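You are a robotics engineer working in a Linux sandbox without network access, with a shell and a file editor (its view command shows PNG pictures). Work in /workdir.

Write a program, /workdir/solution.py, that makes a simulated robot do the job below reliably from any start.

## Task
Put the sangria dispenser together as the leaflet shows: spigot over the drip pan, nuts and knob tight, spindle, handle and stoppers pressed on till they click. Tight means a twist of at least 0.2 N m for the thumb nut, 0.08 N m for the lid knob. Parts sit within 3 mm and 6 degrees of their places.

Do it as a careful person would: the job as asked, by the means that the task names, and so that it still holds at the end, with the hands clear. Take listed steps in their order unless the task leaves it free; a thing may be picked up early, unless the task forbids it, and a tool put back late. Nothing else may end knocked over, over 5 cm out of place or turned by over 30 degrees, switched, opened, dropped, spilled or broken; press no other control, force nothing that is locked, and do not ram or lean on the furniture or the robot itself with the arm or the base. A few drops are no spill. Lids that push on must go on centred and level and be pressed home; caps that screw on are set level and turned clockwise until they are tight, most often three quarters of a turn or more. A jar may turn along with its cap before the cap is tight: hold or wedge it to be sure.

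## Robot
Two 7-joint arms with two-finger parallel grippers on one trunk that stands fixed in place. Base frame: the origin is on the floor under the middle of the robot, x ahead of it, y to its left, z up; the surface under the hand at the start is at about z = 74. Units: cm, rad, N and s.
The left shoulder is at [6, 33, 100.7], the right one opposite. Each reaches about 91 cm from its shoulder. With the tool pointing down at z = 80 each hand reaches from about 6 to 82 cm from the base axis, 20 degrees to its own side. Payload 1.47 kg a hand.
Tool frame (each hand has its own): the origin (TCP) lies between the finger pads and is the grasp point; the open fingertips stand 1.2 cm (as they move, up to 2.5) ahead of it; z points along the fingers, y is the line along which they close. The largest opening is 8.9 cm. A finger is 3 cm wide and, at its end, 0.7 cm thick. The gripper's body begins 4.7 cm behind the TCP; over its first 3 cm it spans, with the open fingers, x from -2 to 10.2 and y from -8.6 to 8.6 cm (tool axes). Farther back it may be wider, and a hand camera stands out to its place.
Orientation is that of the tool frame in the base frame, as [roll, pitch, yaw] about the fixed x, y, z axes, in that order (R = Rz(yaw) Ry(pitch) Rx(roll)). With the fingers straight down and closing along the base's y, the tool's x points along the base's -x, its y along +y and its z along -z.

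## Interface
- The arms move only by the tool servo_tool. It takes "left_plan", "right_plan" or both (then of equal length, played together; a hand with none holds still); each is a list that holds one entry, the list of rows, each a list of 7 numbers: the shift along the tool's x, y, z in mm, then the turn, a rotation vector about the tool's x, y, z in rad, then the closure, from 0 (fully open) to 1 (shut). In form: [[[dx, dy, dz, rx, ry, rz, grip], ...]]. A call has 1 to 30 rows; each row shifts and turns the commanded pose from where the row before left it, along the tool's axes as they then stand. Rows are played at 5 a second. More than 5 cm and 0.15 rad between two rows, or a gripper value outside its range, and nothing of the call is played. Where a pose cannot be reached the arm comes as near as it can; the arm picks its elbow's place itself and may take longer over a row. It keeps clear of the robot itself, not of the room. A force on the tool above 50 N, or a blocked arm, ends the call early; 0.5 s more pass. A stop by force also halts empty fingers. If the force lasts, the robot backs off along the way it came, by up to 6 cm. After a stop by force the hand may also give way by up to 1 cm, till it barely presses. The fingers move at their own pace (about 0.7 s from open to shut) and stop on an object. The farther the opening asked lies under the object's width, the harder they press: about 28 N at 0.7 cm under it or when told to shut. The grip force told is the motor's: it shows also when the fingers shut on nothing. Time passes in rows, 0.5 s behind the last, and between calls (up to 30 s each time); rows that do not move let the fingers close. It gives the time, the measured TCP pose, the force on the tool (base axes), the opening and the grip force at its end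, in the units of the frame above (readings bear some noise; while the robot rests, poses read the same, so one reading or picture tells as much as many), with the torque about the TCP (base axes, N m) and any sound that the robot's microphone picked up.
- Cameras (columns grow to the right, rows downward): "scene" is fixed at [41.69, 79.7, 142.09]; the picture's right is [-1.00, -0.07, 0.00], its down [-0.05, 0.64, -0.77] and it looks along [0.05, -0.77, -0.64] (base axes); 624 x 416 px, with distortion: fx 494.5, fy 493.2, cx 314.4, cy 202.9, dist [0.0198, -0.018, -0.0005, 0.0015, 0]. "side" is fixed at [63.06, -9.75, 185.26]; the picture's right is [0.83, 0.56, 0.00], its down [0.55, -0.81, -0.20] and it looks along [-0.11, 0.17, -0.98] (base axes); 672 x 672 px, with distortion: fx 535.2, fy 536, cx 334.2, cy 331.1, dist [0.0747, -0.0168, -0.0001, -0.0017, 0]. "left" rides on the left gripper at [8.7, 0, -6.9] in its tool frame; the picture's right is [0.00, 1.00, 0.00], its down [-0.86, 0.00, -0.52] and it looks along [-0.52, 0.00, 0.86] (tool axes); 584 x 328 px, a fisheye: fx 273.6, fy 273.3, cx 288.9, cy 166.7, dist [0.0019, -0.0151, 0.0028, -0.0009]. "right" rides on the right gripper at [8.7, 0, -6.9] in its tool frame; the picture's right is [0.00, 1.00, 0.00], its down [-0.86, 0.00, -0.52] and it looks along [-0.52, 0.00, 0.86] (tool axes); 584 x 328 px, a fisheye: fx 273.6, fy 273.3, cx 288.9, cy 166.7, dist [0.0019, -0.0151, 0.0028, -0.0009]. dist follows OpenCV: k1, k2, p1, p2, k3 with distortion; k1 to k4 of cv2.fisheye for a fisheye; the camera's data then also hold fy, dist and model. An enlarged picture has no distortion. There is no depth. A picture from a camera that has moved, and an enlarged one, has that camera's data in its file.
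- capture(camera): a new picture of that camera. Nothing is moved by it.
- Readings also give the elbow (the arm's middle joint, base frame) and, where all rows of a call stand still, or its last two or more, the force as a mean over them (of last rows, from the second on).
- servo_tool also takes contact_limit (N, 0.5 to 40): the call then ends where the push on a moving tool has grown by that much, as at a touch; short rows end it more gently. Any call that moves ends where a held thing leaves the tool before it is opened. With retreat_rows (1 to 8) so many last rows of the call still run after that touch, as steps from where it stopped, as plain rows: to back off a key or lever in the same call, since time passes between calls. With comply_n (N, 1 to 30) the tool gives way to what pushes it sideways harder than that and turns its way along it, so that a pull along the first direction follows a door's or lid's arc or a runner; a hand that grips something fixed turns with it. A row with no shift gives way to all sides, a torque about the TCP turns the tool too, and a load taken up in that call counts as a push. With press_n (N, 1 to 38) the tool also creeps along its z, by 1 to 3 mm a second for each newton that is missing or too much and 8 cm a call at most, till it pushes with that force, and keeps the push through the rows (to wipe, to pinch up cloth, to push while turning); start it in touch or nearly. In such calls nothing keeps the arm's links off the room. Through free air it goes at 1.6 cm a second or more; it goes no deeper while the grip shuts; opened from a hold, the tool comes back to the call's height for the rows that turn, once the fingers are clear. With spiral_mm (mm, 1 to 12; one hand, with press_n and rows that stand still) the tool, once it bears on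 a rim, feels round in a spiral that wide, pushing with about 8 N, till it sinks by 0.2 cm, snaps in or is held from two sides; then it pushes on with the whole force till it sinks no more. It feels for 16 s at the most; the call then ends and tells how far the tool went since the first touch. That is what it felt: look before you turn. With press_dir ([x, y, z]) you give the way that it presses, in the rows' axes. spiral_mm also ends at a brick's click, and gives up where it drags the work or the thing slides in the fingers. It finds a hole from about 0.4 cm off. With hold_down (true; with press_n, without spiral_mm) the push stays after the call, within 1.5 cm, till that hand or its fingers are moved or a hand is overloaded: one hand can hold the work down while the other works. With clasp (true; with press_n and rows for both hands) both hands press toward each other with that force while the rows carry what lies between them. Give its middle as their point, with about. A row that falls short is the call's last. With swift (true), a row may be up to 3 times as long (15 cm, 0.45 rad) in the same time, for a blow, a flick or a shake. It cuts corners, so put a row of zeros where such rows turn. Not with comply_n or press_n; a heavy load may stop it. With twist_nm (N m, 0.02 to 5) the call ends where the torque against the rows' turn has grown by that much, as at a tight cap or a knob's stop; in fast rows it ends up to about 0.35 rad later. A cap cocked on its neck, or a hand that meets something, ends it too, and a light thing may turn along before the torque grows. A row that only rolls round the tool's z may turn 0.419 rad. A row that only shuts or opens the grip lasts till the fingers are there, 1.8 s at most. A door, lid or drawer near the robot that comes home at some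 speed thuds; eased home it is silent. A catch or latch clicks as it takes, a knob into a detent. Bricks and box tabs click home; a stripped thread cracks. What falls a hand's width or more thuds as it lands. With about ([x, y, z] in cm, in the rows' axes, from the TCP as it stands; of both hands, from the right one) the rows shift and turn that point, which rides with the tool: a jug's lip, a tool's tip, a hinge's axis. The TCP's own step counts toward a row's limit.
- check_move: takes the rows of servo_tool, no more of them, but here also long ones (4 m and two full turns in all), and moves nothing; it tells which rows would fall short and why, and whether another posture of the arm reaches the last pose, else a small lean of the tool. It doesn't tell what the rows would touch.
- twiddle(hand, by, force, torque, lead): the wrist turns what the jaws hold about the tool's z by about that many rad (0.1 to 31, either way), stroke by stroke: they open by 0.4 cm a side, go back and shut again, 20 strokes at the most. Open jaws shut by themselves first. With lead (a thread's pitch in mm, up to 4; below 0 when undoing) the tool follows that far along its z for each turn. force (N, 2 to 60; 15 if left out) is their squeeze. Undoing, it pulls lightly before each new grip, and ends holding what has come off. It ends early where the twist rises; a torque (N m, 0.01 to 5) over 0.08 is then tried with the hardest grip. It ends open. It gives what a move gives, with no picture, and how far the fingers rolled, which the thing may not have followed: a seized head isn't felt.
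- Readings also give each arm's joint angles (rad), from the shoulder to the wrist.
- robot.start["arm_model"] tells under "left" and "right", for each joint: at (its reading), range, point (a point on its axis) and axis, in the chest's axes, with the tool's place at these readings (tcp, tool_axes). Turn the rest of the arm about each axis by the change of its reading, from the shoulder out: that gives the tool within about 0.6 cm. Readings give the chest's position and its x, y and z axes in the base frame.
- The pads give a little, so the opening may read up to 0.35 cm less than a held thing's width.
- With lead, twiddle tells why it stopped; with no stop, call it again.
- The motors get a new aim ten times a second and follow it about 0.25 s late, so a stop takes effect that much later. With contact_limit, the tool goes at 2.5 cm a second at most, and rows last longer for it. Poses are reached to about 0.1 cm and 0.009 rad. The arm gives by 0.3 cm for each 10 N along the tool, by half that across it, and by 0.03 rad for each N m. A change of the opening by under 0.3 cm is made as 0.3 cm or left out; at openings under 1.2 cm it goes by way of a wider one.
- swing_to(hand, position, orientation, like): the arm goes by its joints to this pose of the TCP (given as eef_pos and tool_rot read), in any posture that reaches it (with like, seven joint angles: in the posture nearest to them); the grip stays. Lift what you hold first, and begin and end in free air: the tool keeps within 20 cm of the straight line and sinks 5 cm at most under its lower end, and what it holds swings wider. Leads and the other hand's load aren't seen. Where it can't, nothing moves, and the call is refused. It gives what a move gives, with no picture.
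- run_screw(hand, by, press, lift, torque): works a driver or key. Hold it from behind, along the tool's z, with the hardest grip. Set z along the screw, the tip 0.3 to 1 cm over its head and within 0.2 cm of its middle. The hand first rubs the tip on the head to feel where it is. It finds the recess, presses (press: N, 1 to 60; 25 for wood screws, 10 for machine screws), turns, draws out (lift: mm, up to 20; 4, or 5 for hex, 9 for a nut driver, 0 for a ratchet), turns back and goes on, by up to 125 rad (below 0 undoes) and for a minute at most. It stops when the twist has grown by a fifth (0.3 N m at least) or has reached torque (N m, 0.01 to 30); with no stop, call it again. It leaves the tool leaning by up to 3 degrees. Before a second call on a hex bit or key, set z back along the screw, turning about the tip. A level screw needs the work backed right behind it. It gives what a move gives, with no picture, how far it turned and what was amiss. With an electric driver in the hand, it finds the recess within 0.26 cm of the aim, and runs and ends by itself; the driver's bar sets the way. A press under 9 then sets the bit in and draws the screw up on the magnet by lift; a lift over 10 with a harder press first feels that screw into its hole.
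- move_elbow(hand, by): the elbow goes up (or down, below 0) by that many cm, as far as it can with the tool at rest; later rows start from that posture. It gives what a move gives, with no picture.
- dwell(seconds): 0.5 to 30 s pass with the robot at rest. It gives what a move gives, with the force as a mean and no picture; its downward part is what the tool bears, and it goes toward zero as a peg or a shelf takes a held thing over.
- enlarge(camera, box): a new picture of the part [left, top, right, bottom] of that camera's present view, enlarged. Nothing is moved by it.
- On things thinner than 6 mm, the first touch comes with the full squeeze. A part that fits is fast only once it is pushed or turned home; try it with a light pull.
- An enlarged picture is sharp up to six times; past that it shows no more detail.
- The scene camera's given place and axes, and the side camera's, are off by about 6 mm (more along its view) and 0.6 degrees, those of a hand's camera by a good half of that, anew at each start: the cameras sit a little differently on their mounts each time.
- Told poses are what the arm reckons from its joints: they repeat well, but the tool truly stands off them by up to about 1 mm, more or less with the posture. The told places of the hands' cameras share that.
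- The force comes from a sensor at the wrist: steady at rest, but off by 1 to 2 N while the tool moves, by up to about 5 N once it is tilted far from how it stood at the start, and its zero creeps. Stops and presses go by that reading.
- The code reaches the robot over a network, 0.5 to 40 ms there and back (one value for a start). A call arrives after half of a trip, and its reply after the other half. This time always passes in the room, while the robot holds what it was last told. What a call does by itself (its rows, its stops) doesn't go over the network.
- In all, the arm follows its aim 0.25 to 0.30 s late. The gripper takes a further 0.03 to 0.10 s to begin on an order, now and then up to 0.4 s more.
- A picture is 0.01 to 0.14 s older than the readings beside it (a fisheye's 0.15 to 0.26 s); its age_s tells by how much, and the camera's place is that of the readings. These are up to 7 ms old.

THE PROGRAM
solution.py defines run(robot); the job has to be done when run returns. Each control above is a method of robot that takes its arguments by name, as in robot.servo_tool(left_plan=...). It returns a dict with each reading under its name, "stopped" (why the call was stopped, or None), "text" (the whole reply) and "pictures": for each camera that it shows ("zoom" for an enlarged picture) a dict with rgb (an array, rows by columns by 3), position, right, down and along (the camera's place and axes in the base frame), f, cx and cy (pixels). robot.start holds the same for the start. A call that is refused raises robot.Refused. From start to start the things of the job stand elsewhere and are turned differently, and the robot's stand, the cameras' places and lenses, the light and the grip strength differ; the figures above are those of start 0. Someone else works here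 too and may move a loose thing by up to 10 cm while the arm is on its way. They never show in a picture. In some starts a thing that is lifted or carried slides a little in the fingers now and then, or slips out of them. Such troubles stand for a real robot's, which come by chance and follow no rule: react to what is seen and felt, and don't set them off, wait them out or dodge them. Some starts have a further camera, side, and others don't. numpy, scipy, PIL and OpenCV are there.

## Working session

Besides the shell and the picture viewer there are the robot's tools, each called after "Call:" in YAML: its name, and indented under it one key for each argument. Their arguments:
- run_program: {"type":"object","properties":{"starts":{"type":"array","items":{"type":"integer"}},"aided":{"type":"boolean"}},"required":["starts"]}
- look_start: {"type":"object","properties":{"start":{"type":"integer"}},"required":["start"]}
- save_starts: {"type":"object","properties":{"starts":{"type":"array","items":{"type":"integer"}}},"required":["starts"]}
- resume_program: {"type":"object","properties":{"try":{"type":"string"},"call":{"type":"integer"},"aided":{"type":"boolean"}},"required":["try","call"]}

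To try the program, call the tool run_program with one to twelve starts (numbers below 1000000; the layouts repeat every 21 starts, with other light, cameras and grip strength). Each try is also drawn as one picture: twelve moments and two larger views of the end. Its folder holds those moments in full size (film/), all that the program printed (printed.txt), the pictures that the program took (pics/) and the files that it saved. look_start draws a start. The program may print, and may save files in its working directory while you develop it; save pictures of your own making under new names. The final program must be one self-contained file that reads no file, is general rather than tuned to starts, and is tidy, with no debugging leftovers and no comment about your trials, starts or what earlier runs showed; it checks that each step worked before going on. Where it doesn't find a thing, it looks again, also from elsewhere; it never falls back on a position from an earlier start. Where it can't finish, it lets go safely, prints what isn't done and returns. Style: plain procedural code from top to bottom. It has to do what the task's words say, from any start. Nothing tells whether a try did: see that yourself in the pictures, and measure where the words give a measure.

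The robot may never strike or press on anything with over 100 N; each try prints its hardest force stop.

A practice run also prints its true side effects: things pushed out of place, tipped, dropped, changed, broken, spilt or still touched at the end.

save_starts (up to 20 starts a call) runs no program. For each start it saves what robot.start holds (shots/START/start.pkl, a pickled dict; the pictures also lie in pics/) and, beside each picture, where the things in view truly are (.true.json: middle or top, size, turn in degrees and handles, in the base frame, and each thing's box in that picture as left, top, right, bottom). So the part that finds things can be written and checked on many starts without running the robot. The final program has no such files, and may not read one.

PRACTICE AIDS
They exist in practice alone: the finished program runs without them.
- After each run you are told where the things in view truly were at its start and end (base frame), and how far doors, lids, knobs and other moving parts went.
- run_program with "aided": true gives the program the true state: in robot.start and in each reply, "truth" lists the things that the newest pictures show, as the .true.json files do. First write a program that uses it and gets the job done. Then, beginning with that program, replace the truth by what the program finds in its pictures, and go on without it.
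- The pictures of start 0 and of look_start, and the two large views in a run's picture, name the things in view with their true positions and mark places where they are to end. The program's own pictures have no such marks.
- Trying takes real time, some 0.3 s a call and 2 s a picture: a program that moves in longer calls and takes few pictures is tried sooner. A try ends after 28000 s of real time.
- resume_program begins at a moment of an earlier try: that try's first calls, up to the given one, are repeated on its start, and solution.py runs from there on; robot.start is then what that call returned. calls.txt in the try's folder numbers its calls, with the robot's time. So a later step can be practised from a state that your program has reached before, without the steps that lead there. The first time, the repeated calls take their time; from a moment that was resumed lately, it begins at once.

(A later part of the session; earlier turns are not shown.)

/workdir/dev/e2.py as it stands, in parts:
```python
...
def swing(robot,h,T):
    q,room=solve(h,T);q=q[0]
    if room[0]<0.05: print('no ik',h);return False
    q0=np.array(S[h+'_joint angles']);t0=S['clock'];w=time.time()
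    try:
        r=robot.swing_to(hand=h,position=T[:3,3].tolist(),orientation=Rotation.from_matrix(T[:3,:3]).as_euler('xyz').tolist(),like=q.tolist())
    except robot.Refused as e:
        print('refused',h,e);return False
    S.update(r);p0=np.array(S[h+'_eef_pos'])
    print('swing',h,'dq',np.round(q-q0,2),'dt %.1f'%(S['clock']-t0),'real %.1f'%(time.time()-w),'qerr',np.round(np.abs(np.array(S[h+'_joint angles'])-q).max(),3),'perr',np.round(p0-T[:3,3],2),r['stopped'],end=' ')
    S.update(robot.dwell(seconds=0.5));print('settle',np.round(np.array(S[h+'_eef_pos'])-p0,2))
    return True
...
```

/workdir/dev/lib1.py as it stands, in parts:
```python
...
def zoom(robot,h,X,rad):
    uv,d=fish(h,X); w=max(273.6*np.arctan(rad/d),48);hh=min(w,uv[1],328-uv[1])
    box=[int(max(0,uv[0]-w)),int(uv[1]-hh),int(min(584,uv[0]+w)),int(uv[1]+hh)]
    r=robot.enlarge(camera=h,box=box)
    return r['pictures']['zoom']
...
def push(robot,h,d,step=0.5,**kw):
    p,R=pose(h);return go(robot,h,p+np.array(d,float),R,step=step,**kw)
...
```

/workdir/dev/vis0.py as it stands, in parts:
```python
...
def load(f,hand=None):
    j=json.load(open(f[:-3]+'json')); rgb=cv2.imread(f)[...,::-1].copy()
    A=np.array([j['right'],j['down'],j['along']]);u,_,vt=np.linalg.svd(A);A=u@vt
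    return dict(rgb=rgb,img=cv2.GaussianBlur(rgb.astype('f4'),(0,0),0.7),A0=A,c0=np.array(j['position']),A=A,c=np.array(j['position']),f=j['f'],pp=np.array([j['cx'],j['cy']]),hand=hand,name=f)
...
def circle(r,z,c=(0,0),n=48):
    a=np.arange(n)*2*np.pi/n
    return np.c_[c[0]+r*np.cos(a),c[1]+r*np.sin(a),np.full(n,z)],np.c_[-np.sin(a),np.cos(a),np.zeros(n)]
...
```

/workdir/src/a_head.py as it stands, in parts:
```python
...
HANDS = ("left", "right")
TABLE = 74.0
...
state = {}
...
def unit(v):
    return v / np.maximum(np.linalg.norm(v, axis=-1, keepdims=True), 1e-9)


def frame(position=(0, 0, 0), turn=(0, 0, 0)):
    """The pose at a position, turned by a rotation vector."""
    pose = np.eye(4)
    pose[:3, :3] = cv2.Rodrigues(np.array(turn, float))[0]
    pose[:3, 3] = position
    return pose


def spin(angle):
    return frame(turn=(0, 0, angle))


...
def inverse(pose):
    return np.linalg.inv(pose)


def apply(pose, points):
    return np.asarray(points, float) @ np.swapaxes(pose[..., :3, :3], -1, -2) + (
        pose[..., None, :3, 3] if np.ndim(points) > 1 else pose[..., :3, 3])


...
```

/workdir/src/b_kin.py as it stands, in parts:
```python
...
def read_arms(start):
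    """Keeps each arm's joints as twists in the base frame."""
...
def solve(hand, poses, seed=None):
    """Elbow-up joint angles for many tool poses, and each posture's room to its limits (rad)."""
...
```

View /workdir/tmp/a.png

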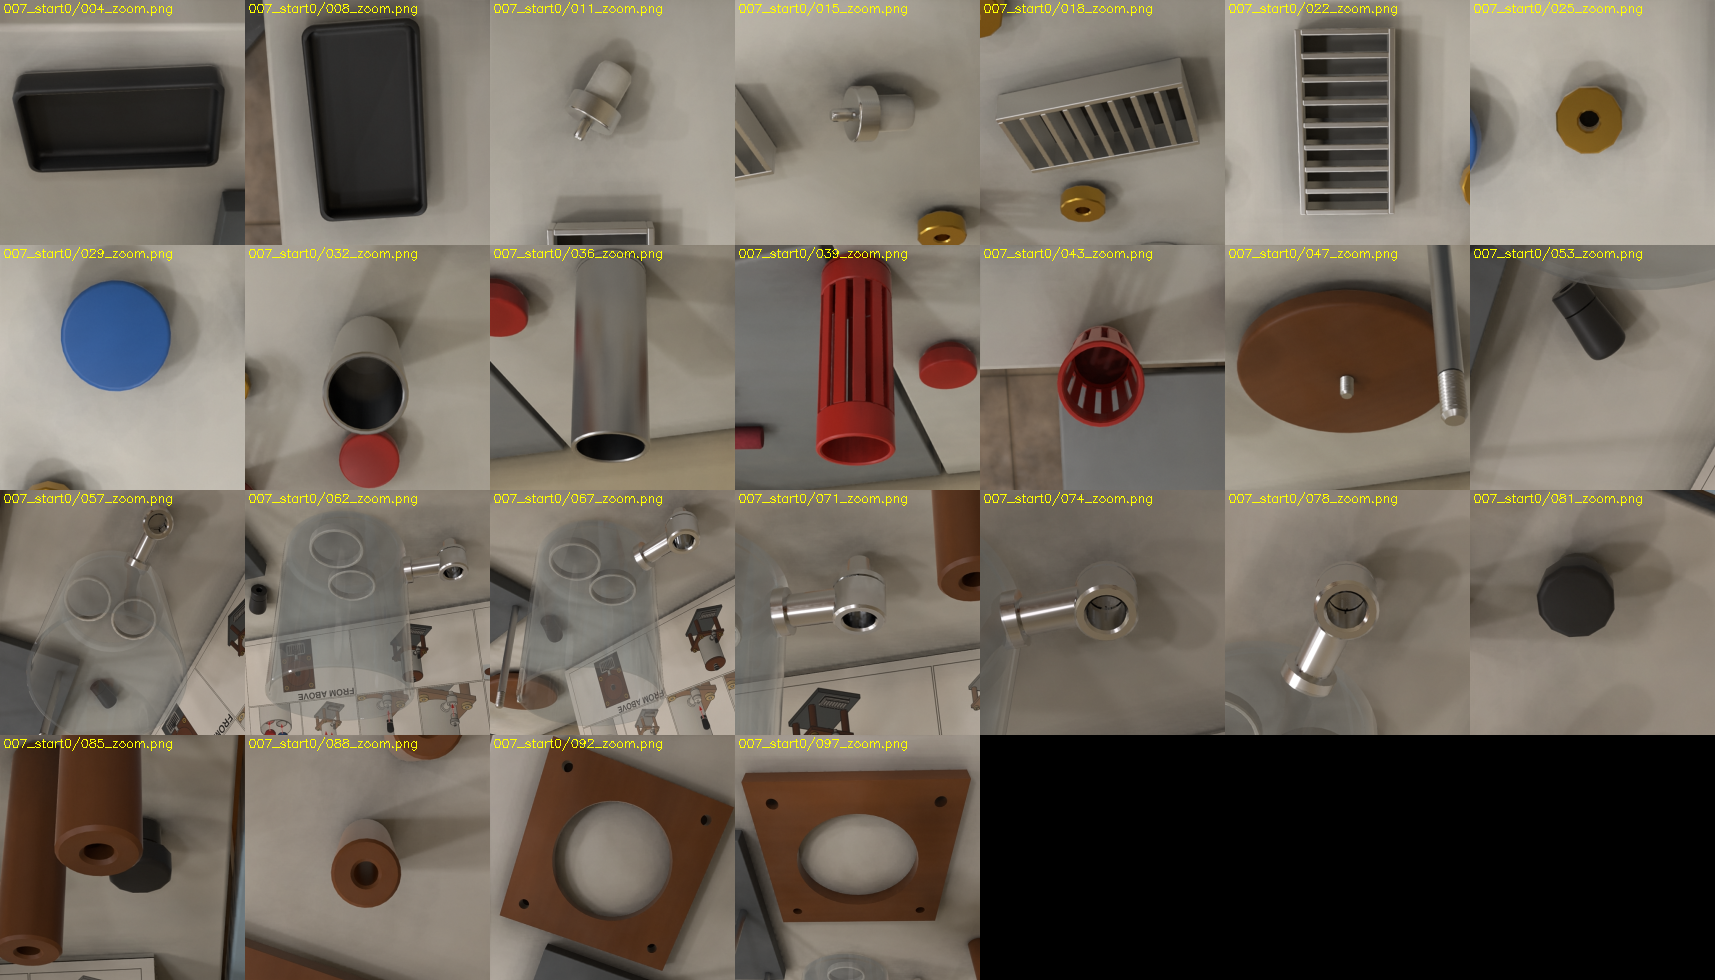

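```bash
cd /workdir
cat > src/c_parts.py <<'EOF'


# ---------------------------------------------------------------- the parts' shapes

def disc(low, high, radius, hole=0.0, x=0.0, y=0.0, flare=0.0):
    """An upright cylinder, with a hole along its axis or widening upward by flare."""
    return [x, y, low, high, radius, radius, radius, hole, flare]


def slab(low, high, half_x, half_y, corner=0.0, hole=0.0, x=0.0, y=0.0):
    return [x, y, low, high, half_x, half_y, corner, hole, 0.0]


def lying(height, slope=0.0):
    """The rest of a part on its side: its origin at a height, its axis rising by slope."""
    return frame((0, 0, height), (0, np.pi / 2 - slope, 0))


def inverted(height):
    return frame((0, 0, height), (0, np.pi, 0))


STANDING = np.eye(4)
CORNERS = [(6.6, 6.6), (6.6, -6.6), (-6.6, 6.6), (-6.6, -6.6)]
STAND_X = -3.75
SPIGOT_X = 10.5

# Each kind has its origin at the middle of its underside. solids are opaque and show their edges,
# marks only show their top edges, and bulk is only kept clear of. fold is its symmetry about z
# (0: round), and rests are the ways it may lie on the table, the usual one first.
KINDS = {
    "table": dict(solids=[], marks=[slab(0, 0, 32.5, 41.5)], colour=None, fold=2),
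    "leaflet": dict(solids=[slab(-0.3, 0, 16.5, 21.5, x=16.5)], colour=None, fold=1,
                    rests=[frame((0, 0, 0.2), (0, -1.13, 0))]),
    "base": dict(solids=[slab(0, 1.8, 12.25, 8.5)] + [disc(1.8, 14.2, 0.4, x=STAND_X + x, y=y) for x, y in CORNERS],
                 marks=[slab(0, 1.8, 2.9, 5.12, x=8.05)], colour="grey", fold=1),
    "shelf": dict(solids=[slab(0, 1.4, 8.5, 8.5, hole=5.6)],
                  marks=[disc(0, 1.4, 0.47, x=x, y=y) for x, y in CORNERS], colour="wood", fold=4),
    "lid": dict(solids=[disc(0, 0.8, 5.5), disc(0.8, 1.8, 6.4), disc(1.8, 2.95, 0.4)], colour="wood", fold=0),
    "basket": dict(solids=[disc(0, 12.2, 2.2, 1.9)], colour="red", fold=0, rests=[STANDING, lying(2.2)]),
    "leg": dict(solids=[disc(0, 9.5, 1.3, 0.52)], colour="wood", fold=0, rests=[STANDING, lying(1.3)]),
    "blue stopper": dict(solids=[disc(0, 0.8, 1.85), disc(0.8, 2.0, 2.2)], colour="blue", fold=0,
                         rests=[STANDING, inverted(2.0), lying(1.8, 0.3)]),
    "red stopper": dict(solids=[disc(0, 0.8, 1.85), disc(0.8, 2.0, 2.2)], colour="red", fold=0,
                        rests=[STANDING, inverted(2.0), lying(1.8, 0.3)]),
    "ice tube": dict(solids=[disc(0, 12.2, 2.2, 1.9)], colour="steel", fold=0, rests=[STANDING, lying(2.2)]),
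    "pan": dict(solids=[slab(0, 1.6, 2.8, 5.0, 0.6)], marks=[slab(0, 1.6, 2.55, 4.75, 0.35)], colour="black", fold=2),
    "nut": dict(solids=[disc(0, 1.4, 1.38, 0.46)], colour="brass", fold=0, rests=[STANDING, lying(1.38)]),
    "knob": dict(solids=[disc(0, 1.2, 1.0), disc(1.2, 2.7, 1.58)], colour="black", fold=0,
                 rests=[STANDING, inverted(2.7), lying(0.9, 0.45)]),
    "grate": dict(solids=[slab(0, 1.6, 2.4, 4.6)],
                  marks=[slab(0, 1.6, 2.2, 0.46, y=1.125 * (i - 3.5)) for i in range(8)], colour="steel", fold=2),
    "handle": dict(solids=[disc(0, 1.0, 0.9), disc(1.0, 3.6, 0.9, flare=0.15)], colour="black", fold=0,
                   rests=[lying(0.88, 0.05), STANDING]),
    "jar": dict(solids=[disc(2.4, 4.4, 1.4, 0.92, x=SPIGOT_X)],
                marks=[disc(0, 16, 6.2), disc(0, 16, 5.7), disc(0, 0.8, 6.2), slab(0, 3.4, 1.2, 0.8, x=8.0)]
                + [disc(0, 2.05, r, y=y) for r in (2.3, 2.55) for y in (-2.75, 2.75)],
                bulk=[disc(0.8, 16, 6.2, 5.7), disc(0, 2.05, 5.5), slab(2.2, 4.6, 1.5, 1.0, x=7.6),
                      disc(0.8, 2.4, 0.7, x=SPIGOT_X)], colour=None, fold=1),
    "spindle": dict(solids=[disc(0, 1.8, 0.8), disc(1.8, 2.6, 1.2), disc(2.6, 3.65, 0.27)], colour="steel", fold=0,
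                    rests=[lying(0.74, 0.24), STANDING]),
}


def outline(shape, radius=None):
    """The corners of a shape's section, counterclockwise; with radius, those of its hole."""
    x, y, _, _, half_x, half_y, corner = shape[:7]
    if radius:
        half_x = half_y = corner = radius
    angle = (np.linspace(0, 1, 13) + np.arange(4)[:, None]) * np.pi / 2
    middles = np.array([[1, 1], [-1, 1], [-1, -1], [1, -1]]) * [half_x - corner, half_y - corner] + [x, y]
    return (middles[:, None] + corner * np.stack([np.cos(angle), np.sin(angle)], -1)).reshape(-1, 2)


def at_height(points, z):
    return np.column_stack([points, np.full(len(points), z)])


def along(corners, spacing):
    """Evenly spaced points on a line through corners, and its direction at each."""
    steps = np.diff(corners, axis=0)
    run = np.r_[0, np.cumsum(np.linalg.norm(steps, axis=1))]
    count = max(2, int(run[-1] / spacing))
    marks = (np.arange(count) + 0.5) / count * run[-1]
    index = np.searchsorted(run, marks) - 1
    return corners[index] + unit(steps[index]) * (marks - run[index])[:, None], unit(steps[index])


def rims(shape):
    """The lower and the upper outline of a solid."""
    return at_height(outline(shape), shape[2]), at_height(outline(shape, shape[8] and shape[4] + shape[8]), shape[3])


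def edges(kind, eye, spacing):
    """Points on the edges that a part may show to an eye, and their directions, in its own frame."""
    loops = [rims(shape)[1] for shape in KINDS[kind].get("marks", [])]
    lines = []
    for shape in KINDS[kind]["solids"]:
        low, high = rims(shape)
        loops += [low, high] + ([at_height(outline(shape, shape[7]), shape[3])] if shape[7] else [])
        bearing = np.angle((low[:, :2] - eye[:2]) @ [1, 1j] / ((shape[:2] - eye[:2]) @ [1, 1j] + 1e-9))
        if np.ptp(bearing) < 2.5:
            lines += [np.array([low[i], high[i]]) for i in (bearing.argmin(), bearing.argmax())]
    pieces = [along(line, spacing) for line in lines + [np.vstack([loop, loop[:1]]) for loop in loops]]
    return np.vstack([p[0] for p in pieces]), np.vstack([p[1] for p in pieces])


def new_part(kind, pose):
    return dict(kind=kind, pose=pose, on=None, done=False)


def solids_of(parts, keys=("solids", "bulk")):
    """The shapes of some parts, each with the pose that it stands in."""
    return [(part["pose"], shape) for part in parts for key in keys for shape in KINDS[part["kind"]].get(key, [])]


def distance(points, solids, within=5.0):
    """How far each point is from the nearest solid (below 0: inside it), up to within."""
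    flat = np.reshape(points, (-1, 3))
    nearest = np.full(len(flat), within)
    for pose, (x, y, low, high, half_x, half_y, corner, hole, flare) in solids:
        local = np.abs((flat - pose[:3, 3]) @ pose[:3, :3] - [x, y, (low + high) / 2])
        local[:, 2] -= (high - low) / 2
        near = np.flatnonzero((local[:, 0] < half_x + within) & (local[:, 1] < half_y + within) & (local[:, 2] < within))
        u, v, w = local[near].T
        a, b = u - half_x + corner, v - half_y + corner
        side = np.hypot(np.maximum(a, 0), np.maximum(b, 0)) + np.minimum(np.maximum(a, b), 0) - corner - flare / 2
        if hole:
            side = np.maximum(side, hole - np.hypot(u, v))
        gap = np.hypot(np.maximum(side, 0), np.maximum(w, 0)) + np.minimum(np.maximum(side, w), 0)
        nearest[near] = np.minimum(nearest[near], gap)
    return nearest.reshape(np.shape(points)[:-1])
EOF
cat > src/d_vision.py <<'EOF'


# ---------------------------------------------------------------- fitting parts to pictures

def make_view(hand, picture):
    axes = Rotation.from_matrix(np.array([picture[k] for k in ("right", "down", "along")]).T).as_matrix()
    told = frame(picture["position"])
    told[:3, :3] = axes
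    rgb = cv2.GaussianBlur(np.asarray(picture["rgb"], np.float32), (0, 0), 0.8)
    return dict(hand=hand, told=told, rgb=rgb, log=np.log(rgb + 25), f=picture["f"],
                centre=np.array([picture["cx"], picture["cy"]]), blinds=[])


def camera(view):
    mount = state[view["hand"]]["mount"]
    return view["told"] @ frame(mount[:3], mount[3:])


def project(view, points):
    local = apply(inverse(camera(view)), points)
    return local[..., :2] / np.maximum(local[..., 2:], 1e-3) * view["f"] + view["centre"]


def sample(image, pixels):
    pixels = np.asarray(pixels, np.float32)
    return cv2.remap(image, pixels[..., 0], pixels[..., 1], cv2.INTER_LINEAR, borderMode=cv2.BORDER_REPLICATE)


def in_picture(view, pixels, border=4):
    return ((pixels > border) & (pixels < np.array(view["rgb"].shape[1::-1]) - 1 - border)).all(-1)


def in_sight(points, eye, solids):
    """Which points no solid hides from the eye."""
    steps = np.minimum(np.linspace(0.35, 5, 36) ** 2, np.linalg.norm(eye - points, axis=1)[:, None] - 1)
    rays = points[:, None] + unit(eye - points)[:, None] * steps[..., None]
    return distance(rays, solids, 0.1).min(1) > -0.015


def shown_edges(part, view, others):
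    """The edge points of a part that a view can show, with their directions, in the part's frame."""
    eye = camera(view)[:3, 3]
    spacing = 5 * np.linalg.norm(eye - part["pose"][:3, 3]) / view["f"]
    points, ways = edges(part["kind"], apply(inverse(part["pose"]), eye), spacing)
    placed = apply(part["pose"], points)
    seen = in_picture(view, project(view, placed))
    solids = solids_of([part] + others, ["solids"]) + view["blinds"]
    seen[seen] = in_sight(placed[seen], eye, solids)
    return points[seen], ways[seen]


def edge_profiles(view, points, ways, reach):
    """Searches across each edge point: the strength of the edges met, in half pixels, and their exact places."""
    pixels = project(view, points)
    tangent = unit(project(view, points + 0.01 * ways) - pixels)
    normal = tangent[:, ::-1] * [-1, 1]
    steps = np.arange(-2 * reach - 3, 2 * reach + 4) / 2
    line = pixels[:, None] + steps[:, None] * normal[:, None]
    shade = sum(sample(view["log"], line + k * tangent[:, None]) for k in (-2, 0, 2)) / 3
    slope = np.linalg.norm(shade[:, 4:] - shade[:, :-4], axis=2) / 2
    before, here, after = slope[:, :-2], slope[:, 1:-1], slope[:, 2:]
    strength = ((here >= before) & (here > after)) * here ** 2 / (here ** 2 + 0.02 ** 2)
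    place = steps[3:-3] + 0.25 * np.clip((before - after) / np.minimum(before - 2 * here + after, -1e-6), -1, 1)
    return normal, strength * in_picture(view, line[:, 3:-3], 2), place


def edge_slopes(view, points, normal, pivot):
    """How edge points move across their edges with a shift and turn about the pivot, and with the mount."""
    eye = camera(view)
    local = apply(inverse(eye), points)
    pull = np.column_stack([normal, -(normal * local[:, :2]).sum(1) / local[:, 2]]) * view["f"] / local[:, 2:]
    own = pull @ eye[:3, :3].T @ pivot[:3, :3]
    slopes = np.zeros((len(points), 18))
    slopes[:, :6] = np.hstack([own, np.cross(apply(inverse(pivot), points), own)])
    first = 6 + 6 * HANDS.index(view["hand"])
    slopes[:, first:first + 6] = -np.hstack([pull, np.cross(local, pull)])
    return slopes


def fit(part, views, others, spread, pivot=None, calibrate=False):
    """Moves a copy of the part so that its edges meet those in the views.

    spread tells how far it may be off, as a shift and a turn in the pivot's axes. With calibrate,
    the cameras' mounts are fitted too. Gives the pose and the share of its edges that were met.
    """
    part = dict(part)
    pivot = frame(part["pose"][:3, 3]) if pivot is None else pivot
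    spread = np.r_[spread, np.tile([0.4, 0.4, 0.4, 0.01, 0.01, 0.01], 2) * calibrate] + 1e-6
    total = np.r_[np.zeros(6), *[state[hand]["mount"] * calibrate for hand in HANDS]]
    random = np.random.default_rng(0)
    rounds = [(1, 0), (0.4, 0), (0.15, 0), (0, 3), (0, 2), (0, 2)]
    for number, (scatter, reach) in enumerate([(1, 0), (0, 12), (0, 8), (0, 5)] + rounds[3:] * 2 if calibrate else rounds):
        if number % 2 == 0:
            shown = [(view, *shown_edges(part, view, others)) for view in views]
            shown = [entry for entry in shown if len(entry[1]) > 3]
            if sum(len(entry[1]) for entry in shown) < 15:
                return part["pose"], 0.0
        placed = [(view, apply(part["pose"], points), ways @ part["pose"][:3, :3].T) for view, points, ways in shown]
        slopes = np.vstack([edge_slopes(view, points, edge_profiles(view, points, ways, 1)[0], pivot)
                            for view, points, ways in placed])
        if scatter:
            trials = random.uniform(-1, 1, (1500, 6)) * spread[:6] * scatter * 1.5
            trials[0] = 0
            moves = trials @ slopes[:, :6].T
            reach = int(np.clip(np.percentile(np.abs(moves), 99), 3, 60))
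        profiles = [edge_profiles(view, points, ways, reach) for view, points, ways in placed]
        strength, place = (np.vstack([p[i] for p in profiles]) for i in (1, 2))
        rows = np.arange(len(strength))
        if scatter:
            blur = max(2.0, reach / 4)
            merit = ndimage.gaussian_filter1d(ndimage.maximum_filter1d(strength, int(blur) * 2 + 1), blur / 2)
            merit = merit[rows, np.clip(np.rint(2 * (moves + reach)).astype(int), 0, 4 * reach)].mean(1)
            step = np.zeros(18)
            step[:6] = trials[np.argmax(merit - 0.01 * (((trials + total[:6]) / spread[:6]) ** 2).sum(1))]
        else:
            best = np.argmax(strength * np.exp(-0.5 * (place / reach) ** 2), axis=1)
            weight, miss, step = strength[rows, best], place[rows, best], np.zeros(18)
            for _ in range(6):
                trust = weight / (1 + ((miss - slopes @ step) / (reach / 2.5)) ** 2) ** 2
                step = np.linalg.solve(slopes.T @ (slopes * trust[:, None]) + np.diag(4 / spread ** 2),
                                       slopes.T @ (trust * miss) - 4 * total / spread ** 2)
        total += step
        part["pose"] = pivot @ frame(step[:3], step[3:6]) @ inverse(pivot) @ part["pose"]
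        pivot = pivot @ frame(step[:3])
        if calibrate:
            state["left"]["mount"], state["right"]["mount"] = total[6:12].copy(), total[12:].copy()
    return part["pose"], float(np.mean(weight * np.exp(-0.5 * ((miss - slopes @ step) / 1.2) ** 2)))


# ---------------------------------------------------------------- finding parts on the table

def silhouette(view, solids):
    """Which pixels of a view some solids cover."""
    mask = np.zeros(view["rgb"].shape[:2], np.uint8)
    for pose, shape in solids:
        points = apply(pose, np.vstack(rims(shape)))
        points = points[apply(inverse(camera(view)), points)[:, 2] > 2]
        if len(points) > 2:
            corners = np.clip(project(view, points), -5000, 5000).astype(np.int32)
            cv2.fillConvexPoly(mask, cv2.convexHull(corners), 1)
    return mask


def ramp(value, low, high):
    return np.clip((value - low) / (high - low), 0, 1)


def colour_map(view, colour):
    """How well each pixel has a colour, judged against the table's own in that view."""
    if "white" not in view:
        top = silhouette(view, [(state["table"]["pose"], KINDS["table"]["marks"][0])]) > silhouette(view, view["blinds"])
        pixels = view["rgb"][top] if top.sum() > 1000 else view["rgb"].reshape(-1, 3)
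        view["white"] = np.median(pixels[pixels.sum(1) >= np.median(pixels.sum(1))], axis=0)
    red, green, blue = np.moveaxis(np.log((view["rgb"] + 6) / (view["white"] + 6)), -1, 0)
    warm, yellow, light = red - green, green - blue, (red + green + blue) / 3
    plain = ramp(np.hypot(warm, yellow), 0.4, 0.2)
    return np.float32({
        "wood": lambda: ramp(warm, 0.2, 0.35) * ramp(yellow - 0.3 * warm, -0.05, 0.1) * ramp(yellow - warm, 0.5, 0.25),
        "brass": lambda: np.maximum(ramp(yellow - np.maximum(warm, 0), 0.1, 0.35), 0.8 * ramp(light, 0.1, 0.3)),
        "red": lambda: ramp(warm, 0.3, 0.5) * ramp(yellow - 0.3 * warm, 0.05, -0.1),
        "blue": lambda: ramp(blue - red, 0.4, 0.7),
        "black": lambda: plain * ramp(light, -0.55, -0.9),
        "grey": lambda: plain * ramp(light, -0.25, -0.45),
        "steel": lambda: plain,
    }[colour]())


def plan_view(views, height, grid, colour):
    """The views' mean edge directions and colour on a level plane, where no known part hides it."""
    total = np.zeros((*grid.shape[:2], 3), np.float32)
    count = np.zeros(grid.shape[:2], np.float32)
    pitch = grid[1, 0, 0] - grid[0, 0, 0]
    for view in views:
        pixels = project(view, np.dstack([grid, np.full(grid.shape[:2], TABLE + height)]))
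        free = in_picture(view, pixels) * (1 - sample(view["known"], pixels))
        shade = sample(view["log"], pixels)
        dx, dy = cv2.Sobel(shade, -1, 0, 1) / 8, cv2.Sobel(shade, -1, 1, 0) / 8
        xx, yy, xy = (dx * dx).sum(2), (dy * dy).sum(2), (dx * dy).sum(2)
        energy = xx + yy + 0.03 ** 2 * pitch / 0.15
        tint = sample(view["tint"], pixels) if colour else 0 * xx
        total += np.dstack([(xx - yy) / energy, 2 * xy / energy, tint]) * free[..., None]
        count += free
    return total / (count[..., None] + 0.2)


def candidates(kind, rest, views, area, count):
    """The likeliest places of a part that rests in a given way, best first, within an area (x0, x1, y0, y1)."""
    shape = KINDS[kind]
    points, ways = edges(kind, apply(inverse(rest), [0, 0.01, 1000]), 0.1)
    points, ways = apply(rest, points), ways @ rest[:3, :3].T
    solids = solids_of([new_part(kind, rest)], ["solids"])
    keep = in_sight(points, np.array([0, 0, 1000]), solids) & (np.abs(ways[:, 2]) < 0.95)
    keep &= (points[:, 2] > 0.5) | (points[:, 2].max() < 0.5)
    points, ways = points[keep], ways[keep]
    size = np.hypot(points[:, 0], points[:, 1]).max()
    pitch = 0.15 if size < 12 else 0.25 if size < 20 else 0.5
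    half = int(size / pitch) + 6
    grid = np.dstack(np.meshgrid(np.arange(area[0] - size, area[1] + size, pitch),
                                 np.arange(area[2] - size, area[3] + size, pitch), indexing="ij"))
    for view in views:
        view["tint"] = shape["colour"] and colour_map(view, shape["colour"])
    layer = np.rint(points[:, 2] / 1.5)
    layers = [k for k in np.unique(layer) if np.mean(layer == k) > 0.04]
    maps = {k: plan_view(views, np.median(points[layer == k, 2]), grid, shape["colour"]) for k in layers}
    main = max(layers, key=lambda k: np.sum(layer == k))
    cells = np.dstack(np.meshgrid(*[np.arange(-half, half + 1) * pitch] * 2, indexing="ij"))
    cells = np.dstack([cells, np.full(cells.shape[:2], np.median(points[layer == main, 2]) - 0.15)])
    inside = np.float32(distance(cells, solids) < 0)
    span = 2 * np.pi / (shape["fold"] or 1) if shape["fold"] or abs(rest[2, 2]) < 0.9 else 1e-3
    yaws = np.arange(-span / 2, span / 2, min(0.2, 3 * pitch / size))
    if kind in ("table", "leaflet"):
        yaws = yaws[np.abs(yaws) < 0.15]
    best, best_yaw = np.full(grid.shape[:2], -9.0), np.zeros(grid.shape[:2])
    for yaw in yaws:
        cell = np.rint(apply(spin(yaw), points)[:, :2] / pitch).astype(int) + half
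        twice = 2 * (np.arctan2(ways[:, 1], ways[:, 0]) + yaw)
        score = 0
        for k in layers:
            for channel, value in enumerate((-np.cos(twice), -np.sin(twice))):
                kernel = np.zeros_like(inside)
                np.add.at(kernel, tuple(cell[layer == k].T), value[layer == k] / len(points))
                score = score + cv2.filter2D(maps[k][..., channel], -1, kernel, borderType=cv2.BORDER_CONSTANT)
        if shape["colour"]:
            kernel = cv2.warpAffine(inside, cv2.getRotationMatrix2D((half, half), np.degrees(yaw), 1), inside.shape)
            score = score * cv2.filter2D(maps[main][..., 2], -1, kernel / kernel.sum(), borderType=cv2.BORDER_CONSTANT)
        best_yaw[score > best], best = yaw, np.maximum(best, score)
    best *= ((grid >= area[0::2]) & (grid <= area[1::2])).all(2)
    peaks = np.argwhere((best == ndimage.maximum_filter(best, int(1.5 / pitch))) & (best > 0.05))
    peaks = sorted(map(tuple, peaks), key=lambda cell: -best[cell])[:count]
    return [(best[cell], frame((*grid[cell], TABLE), (0, 0, best_yaw[cell])) @ rest) for cell in peaks]
EOF
cat > dev/off.py <<'EOF'
import pickle,time,glob,json,os,sys
import numpy as np
np.set_printoptions(precision=3,suppress=True,linewidth=200)
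for f in sorted(glob.glob('/workdir/src/[a-y]_*.py')): exec(compile(open(f).read(),f,'exec'),globals())
def truth(n):
    out={}
    for f in glob.glob(f'/workdir/shots/{n%21}/pics/*.true.json'):
        for t in json.load(open(f))['things']: out[(t['name'],*t['centre'])]=t
    return list(out.values())
def loadv(f,hand=None):
    j=json.load(open(f[:-3]+'json'));j['rgb']=cv2.imread(f)[...,::-1].copy()
    v=make_view(hand or ('left' if j['position'][1]>0 else 'right'),j);v['name']=f;v['raw']=j['rgb'];v['known']=np.zeros(j['rgb'].shape[:2],'f4');return v
def init(n): read_arms(pickle.load(open(f'/workdir/shots/{n%21}/start.pkl','rb')))
def overlay(v,parts,scale=1,box=None,others=None,gamma=0.75):
    im=(255*(v['raw'][...,::-1]/255.)**gamma).astype(np.uint8);o=np.zeros(2)
    if box is not None: im=im[box[1]:box[3],box[0]:box[2]];o=np.array(box[:2])
    im=cv2.resize(im,None,fx=scale,fy=scale,interpolation=cv2.INTER_CUBIC if scale>1 else cv2.INTER_AREA)
    for p in parts:
        X,_=shown_edges(p,v,[q for q in (parts if others is None else others) if q is not p])
        if len(X):
            for u in (project(v,apply(p['pose'],X))-o+0.5)*scale-0.5: cv2.circle(im,tuple(np.round(u).astype(int).tolist()),1 if scale>=1 else 0,(0,255,0),-1)
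    return im
def sheet(ims,cols,out='/workdir/tmp/a.png'):
    ims=list(ims);h=max(i.shape[0] for i in ims);w=max(i.shape[1] for i in ims)
    ims=[np.pad(i,((0,h-i.shape[0]),(0,w-i.shape[1]),(0,0))) for i in ims]
    while len(ims)%cols:ims.append(ims[0]*0)
    cv2.imwrite(out,np.vstack([np.hstack(ims[i:i+cols]) for i in range(0,len(ims),cols)]))
def yawof(T): return np.arctan2(T[1,0],T[0,0])
def ortho(views,z=0,area=(10,110,-62,62),pitch=0.2):
    g=np.dstack(np.meshgrid(np.arange(area[1],area[0],-pitch),np.arange(area[3],area[2],-pitch),indexing='ij'));t=0;c=0
    for v in views:
        px=project(v,np.dstack([g,np.full(g.shape[:2],74.+z)]));w=in_picture(v,px)[...,None];t=t+sample(v['rgb'],px)*w;c=c+w
    return (t/np.maximum(c,1))[...,::-1].astype(np.uint8).copy()
EOF
cat > tmp/t2.py <<'EOF'
exec(open('dev/off.py').read())
for n in (1,2,3,4,5,10):
    init(n);V=[loadv(f) for f in sorted(glob.glob(f'runs/012_start{n}/pics/*zoom.png'))[:8]]
    t0=time.time();c=candidates('table',STANDING,V,(40,85,-25,25),2);print(n,[(round(s,2),T[:2,3],round(yawof(T),3)) for s,T in c],time.time()-t0)
    T=c[0][1];ims=[]
    # free edge positions
    out=[]
    for ax,sg,h in((0,-1,32.5),(0,1,32.5),(1,-1,41.5),(1,1,41.5)):
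        offs=np.arange(-4,4,0.05);s=np.linspace(-0.8,0.5,60)*(41.5 if ax==0 else 32.5);P=np.zeros((60,len(offs),3));P[...,ax]=sg*(h+offs);P[...,1-ax]=s[:,None]
        X=apply(T,P.reshape(-1,3)).reshape(P.shape);t=0;cn=0
        for v in V:
            px=project(v,X);w=in_picture(v,px);t=t+sample(v['log'],px).mean(2)*w;cn=cn+w
        pr=np.median(t/np.maximum(cn,1),0);g=pr[3:]-pr[:-3];out.append(round(sg*(h+offs[np.argmin(g)+1]),2))
    print('   edges',out,out[1]-out[0],out[3]-out[2])
EOF
python3 tmp/t2.py
```

```text
1 [(np.float64(0.59), array([67.319,  6.819]), np.float64(-0.005)), (np.float64(0.46), array([48.819,  6.819]), np.float64(-0.005))] 0.27771902084350586
   edges [np.float64(-32.95), np.float64(31.6), np.float64(-41.5), np.float64(41.75)] 64.55000000000001 83.25
2 [(np.float64(0.49), array([71.819, -2.681]), np.float64(-0.005)), (np.float64(0.49), array([71.819, -3.681]), np.float64(-0.005))] 0.23406291007995605
   edges [np.float64(-32.2), np.float64(32.4), np.float64(-42.6), np.float64(41.8)] 64.6 84.4
3 [(np.float64(0.57), array([61.819,  7.319]), np.float64(-0.005)), (np.float64(0.46), array([53.319,  6.819]), np.float64(-0.005))] 0.23436903953552246
   edges [np.float64(-32.2), np.float64(32.4), np.float64(-41.45), np.float64(41.25)] 64.6 82.7
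4 [(np.float64(0.65), array([62.319, -2.681]), np.float64(-0.005)), (np.float64(0.51), array([52.819, -2.681]), np.float64(-0.005))] 0.23027849197387695
   edges [np.float64(-32.8), np.float64(32.1), np.float64(-41.65), np.float64(41.15)] 64.9 82.8
5 [(np.float64(0.54), array([ 62.319, -12.681]), np.float64(-0.005)), (np.float64(0.53), array([ 62.319, -11.681]), np.float64(-0.005))] 0.2227637767791748
   edges [np.float64(-33.05), np.float64(31.9), np.float64(-42.2), np.float64(41.5)] 64.94999999999999 83.7
10 [(np.float64(0.64), array([51.819, -3.181]), np.float64(-0.005)), (np.float64(0.52), array([48.819, -3.181]), np.float64(-0.005))] 0.23807096481323242
   edges [np.float64(-32.1), np.float64(32.5), np.float64(-41.25), np.float64(41.65)] 64.6 82.9
```

```bash
cd /workdir && cat >> src/d_vision.py <<'EOF'


def paint_known(views, parts):
    """Marks in each view what the fingers and the known parts cover."""
    solids = solids_of(parts, ["solids"])
    solids += [(part["pose"], disc(0, 2, 5.5)) for part in parts if part["kind"] == "jar"]
    for view in views:
        view["known"] = np.float32(cv2.dilate(silhouette(view, solids + view["blinds"]), np.ones((5, 5), np.uint8)))


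def overlaps(part, others):
    """Whether a part would stand inside another one."""
    points = np.vstack([apply(pose, (np.vstack(rims(shape))[::4] + [shape[0], shape[1], (shape[2] + shape[3]) / 2]) / 2)
                        for pose, shape in solids_of([part])])
    filled = [(pose, [*shape[:7], 0, 0]) for pose, shape in solids_of(others)]
    return distance(points, filled).min() < 0


def loose_spread(kind, pose, reach):
    """How a part that lies on the table may be off: in x and y, and in its yaw unless it is round."""
    turn = 0 if KINDS[kind]["fold"] == 0 and abs(pose[2, 2]) > 0.9 else reach / np.ptp(
        edges(kind, np.array([0, 99.0, 0]), 1)[0], axis=0).max()
    return np.array([reach, reach, 0, 0, 0, turn])


def search(kind, views, others, area, rests=None):
    """The best matches of a kind of part in some views: a list of (merit, pose), best first."""
    paint_known(views, others)
    found = []
    for rest in rests or KINDS[kind].get("rests", [STANDING])[:1]:
        for score, pose in candidates(kind, rest, views, area, 6):
            if found and score < 0.5 * max(f[2] for f in found):
                break
            pose, quality = fit(new_part(kind, pose), views, others, loose_spread(kind, pose, 0.4))
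            if kind == "table" or not overlaps(new_part(kind, pose), others):
                found.append((np.sqrt(score * quality), pose, score, quality))
    return sorted(found, key=lambda f: -f[0])
EOF
cat > src/e_hand.py <<'EOF'


# ---------------------------------------------------------------- the gripper's shape

CAMERA = frame((8.72, 0, -6.91), (0, -0.543, 0)) @ spin(np.pi / 2)


def tip(width):
    """How far the fingertips stand ahead of the TCP at an opening."""
    return np.sqrt(5.5 ** 2 - (width / 2 - 0.9) ** 2) - 3.0


def finger_solids(tool, width):
    end = tip(width)
    return [(tool, shape) for side in (-1, 1) for shape in (
        slab(end - 3.9, end + 0.05, 1.6, 0.4, y=side * (width / 2 + 0.42)),
        slab(end - 7, end - 0.8, 1.1, 0.8, y=side * (width / 2 + 0.85)),
        slab(end - 9, end - 3.8, 1.2, 2.0, y=side * (width / 2 + 2.2)))]
EOF
python3 - <<'EOF'
import re
s=open('/workdir/src/d_vision.py').read()
s=s.replace('''        top = silhouette(view, [(state["table"]["pose"], KINDS["table"]["marks"][0])]) > silhouette(view, view["blinds"])
''','''        top = silhouette(view, solids_of(state["table"], ["marks"])) > silhouette(view, view["blinds"])
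''')
open('/workdir/src/d_vision.py','w').write(s)
s=open('/workdir/src/c_parts.py').read()
s=s.replace('marks=[slab(0, 0, 32.5, 41.5)], colour=None','marks=[slab(0, 0, 32.3, 41.4)], colour=None')
open('/workdir/src/c_parts.py','w').write(s)
s=open('/workdir/dev/off.py').read()
s=s.replace("v['name']=f;","v['name']=f;v['blinds']=finger_solids(v['told']@inverse(CAMERA),w);").replace("def loadv(f,hand=None)","def loadv(f,hand=None,w=8.87)")
open('/workdir/dev/off.py','w').write(s)
EOF
cat > tmp/t2.py <<'EOF'
exec(open('dev/off.py').read())
print(CAMERA)
ims=[]
for n in (1,2,3,4,5,10):
    init(n);fs=sorted(glob.glob(f'runs/012_start{n}/pics/*zoom.png'));V=[loadv(f) for f in fs[:8]]
    t0=time.time();r=search('table',V,[],(40,85,-25,25));state['table']=[new_part('table',r[0][1])];T=r[0][1]
    area=(T[0,3]-32,T[0,3]+32,T[1,3]-41.5,T[1,3]+41.5)
    def show(k,r): print(n,k,[(round(float(m),2),round(float(s),2),round(q,2),T[:2,3].round(2).tolist(),round(float(yawof(T)),3)) for m,T,s,q in r[:3]],round(time.time()-t0,1))
    show('table',r)
    r=search('base',V,[],area);show('base',r);base=new_part('base',r[0][1])
    r=search('leaflet',V,[base],area);show('leaflet',r);lf=new_part('leaflet',r[0][1]);print('    rel',lf['pose'][:2,3]-T[:2,3])
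    ims+=[overlay(V[i],[base,lf]+state['table'],0.7) for i in (5,6)]
sheet(ims,4)
EOF
python3 tmp/t2.py
```

```text
[[ 0.    -0.856 -0.517  8.72 ]
 [ 1.     0.     0.     0.   ]
 [ 0.    -0.517  0.856 -6.91 ]
 [ 0.     0.     0.     1.   ]]
1 table [(0.57, 0.61, 0.53, [66.58, 6.6], -0.002), (0.46, 0.47, 0.46, [48.26, 6.65], -0.004), (0.46, 0.43, 0.49, [52.33, 6.64], -0.004)] 1.0
1 base [(0.6, 0.61, 0.6, [58.85, 5.64], -3.083)] 5.2
1 leaflet [(0.26, 0.25, 0.27, [62.62, -18.74], -0.015), (0.25, 0.27, 0.23, [63.12, -24.42], -0.005), (0.24, 0.26, 0.22, [63.1, -19.68], -0.001)] 6.0
    rel [ -3.965 -25.342]
2 table [(0.52, 0.5, 0.53, [71.88, -3.91], -0.001), (0.5, 0.51, 0.49, [71.89, -3.43], -0.002), (0.4, 0.38, 0.43, [48.56, -3.89], -0.001)] 1.0
2 base [(0.5, 0.43, 0.58, [62.75, -4.85], 3.139), (0.48, 0.46, 0.51, [62.67, -3.88], -3.138)] 5.2
2 leaflet [(0.29, 0.27, 0.32, [64.85, -29.21], -0.002), (0.28, 0.26, 0.3, [64.86, -27.02], -0.004), (0.25, 0.27, 0.23, [64.97, -30.84], 0.045)] 5.9
    rel [ -7.034 -25.299]
3 table [(0.59, 0.6, 0.57, [61.88, 7.2], 0.0), (0.48, 0.49, 0.47, [52.65, 7.12], 0.006), (0.45, 0.44, 0.45, [48.63, 7.2], -0.0)] 0.8
3 base [(0.56, 0.54, 0.59, [48.33, 5.64], 0.027)] 4.8
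3 leaflet [(0.31, 0.29, 0.33, [72.96, 23.02], -0.01), (0.25, 0.27, 0.23, [61.07, -20.84], 0.002), (0.25, 0.28, 0.22, [61.07, -19.82], 0.002)] 5.5
    rel [11.078 15.82 ]
4 table [(0.63, 0.65, 0.61, [61.82, -2.94], -0.0), (0.53, 0.52, 0.55, [52.58, -2.94], -0.001), (0.52, 0.5, 0.54, [48.64, -2.93], -0.001)] 0.9
4 base [(0.62, 0.6, 0.64, [52.91, -4.99], -3.128), (0.41, 0.37, 0.45, [52.12, -5.01], -3.128), (0.32, 0.31, 0.33, [52.93, -2.0], 3.121)] 5.3
4 leaflet [(0.3, 0.27, 0.33, [60.28, -34.75], -0.007), (0.29, 0.27, 0.32, [60.27, -36.35], -0.006), (0.29, 0.28, 0.31, [60.31, -29.96], -0.008)] 6.0
    rel [ -1.542 -31.813]
5 table [(0.5, 0.5, 0.5, [62.0, -11.89], 0.001), (0.5, 0.54, 0.46, [61.88, -12.53], 0.002), (0.42, 0.39, 0.44, [52.82, -11.9], 0.002)] 0.9
5 base [(0.51, 0.47, 0.56, [51.85, -12.79], -3.053)] 4.9
5 leaflet [(0.31, 0.27, 0.35, [60.4, -42.19], 0.051), (0.29, 0.24, 0.35, [60.36, -30.2], -0.011), (0.26, 0.27, 0.25, [61.05, -41.05], -0.006)] 5.5
    rel [ -1.604 -30.302]
10 table [(0.62, 0.63, 0.61, [52.04, -2.35], -0.002), (0.55, 0.55, 0.56, [48.88, -2.34], -0.002), (0.4, 0.38, 0.42, [52.05, 1.96], -0.003)] 0.9
10 base [(0.56, 0.48, 0.65, [35.13, -6.09], -2.954)] 4.9
10 leaflet [(0.36, 0.3, 0.43, [25.25, 10.23], -0.001), (0.35, 0.3, 0.41, [25.27, 19.43], -0.003), (0.35, 0.3, 0.41, [25.26, 17.45], -0.003)] 5.4
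    rel [-26.79   12.573]
```

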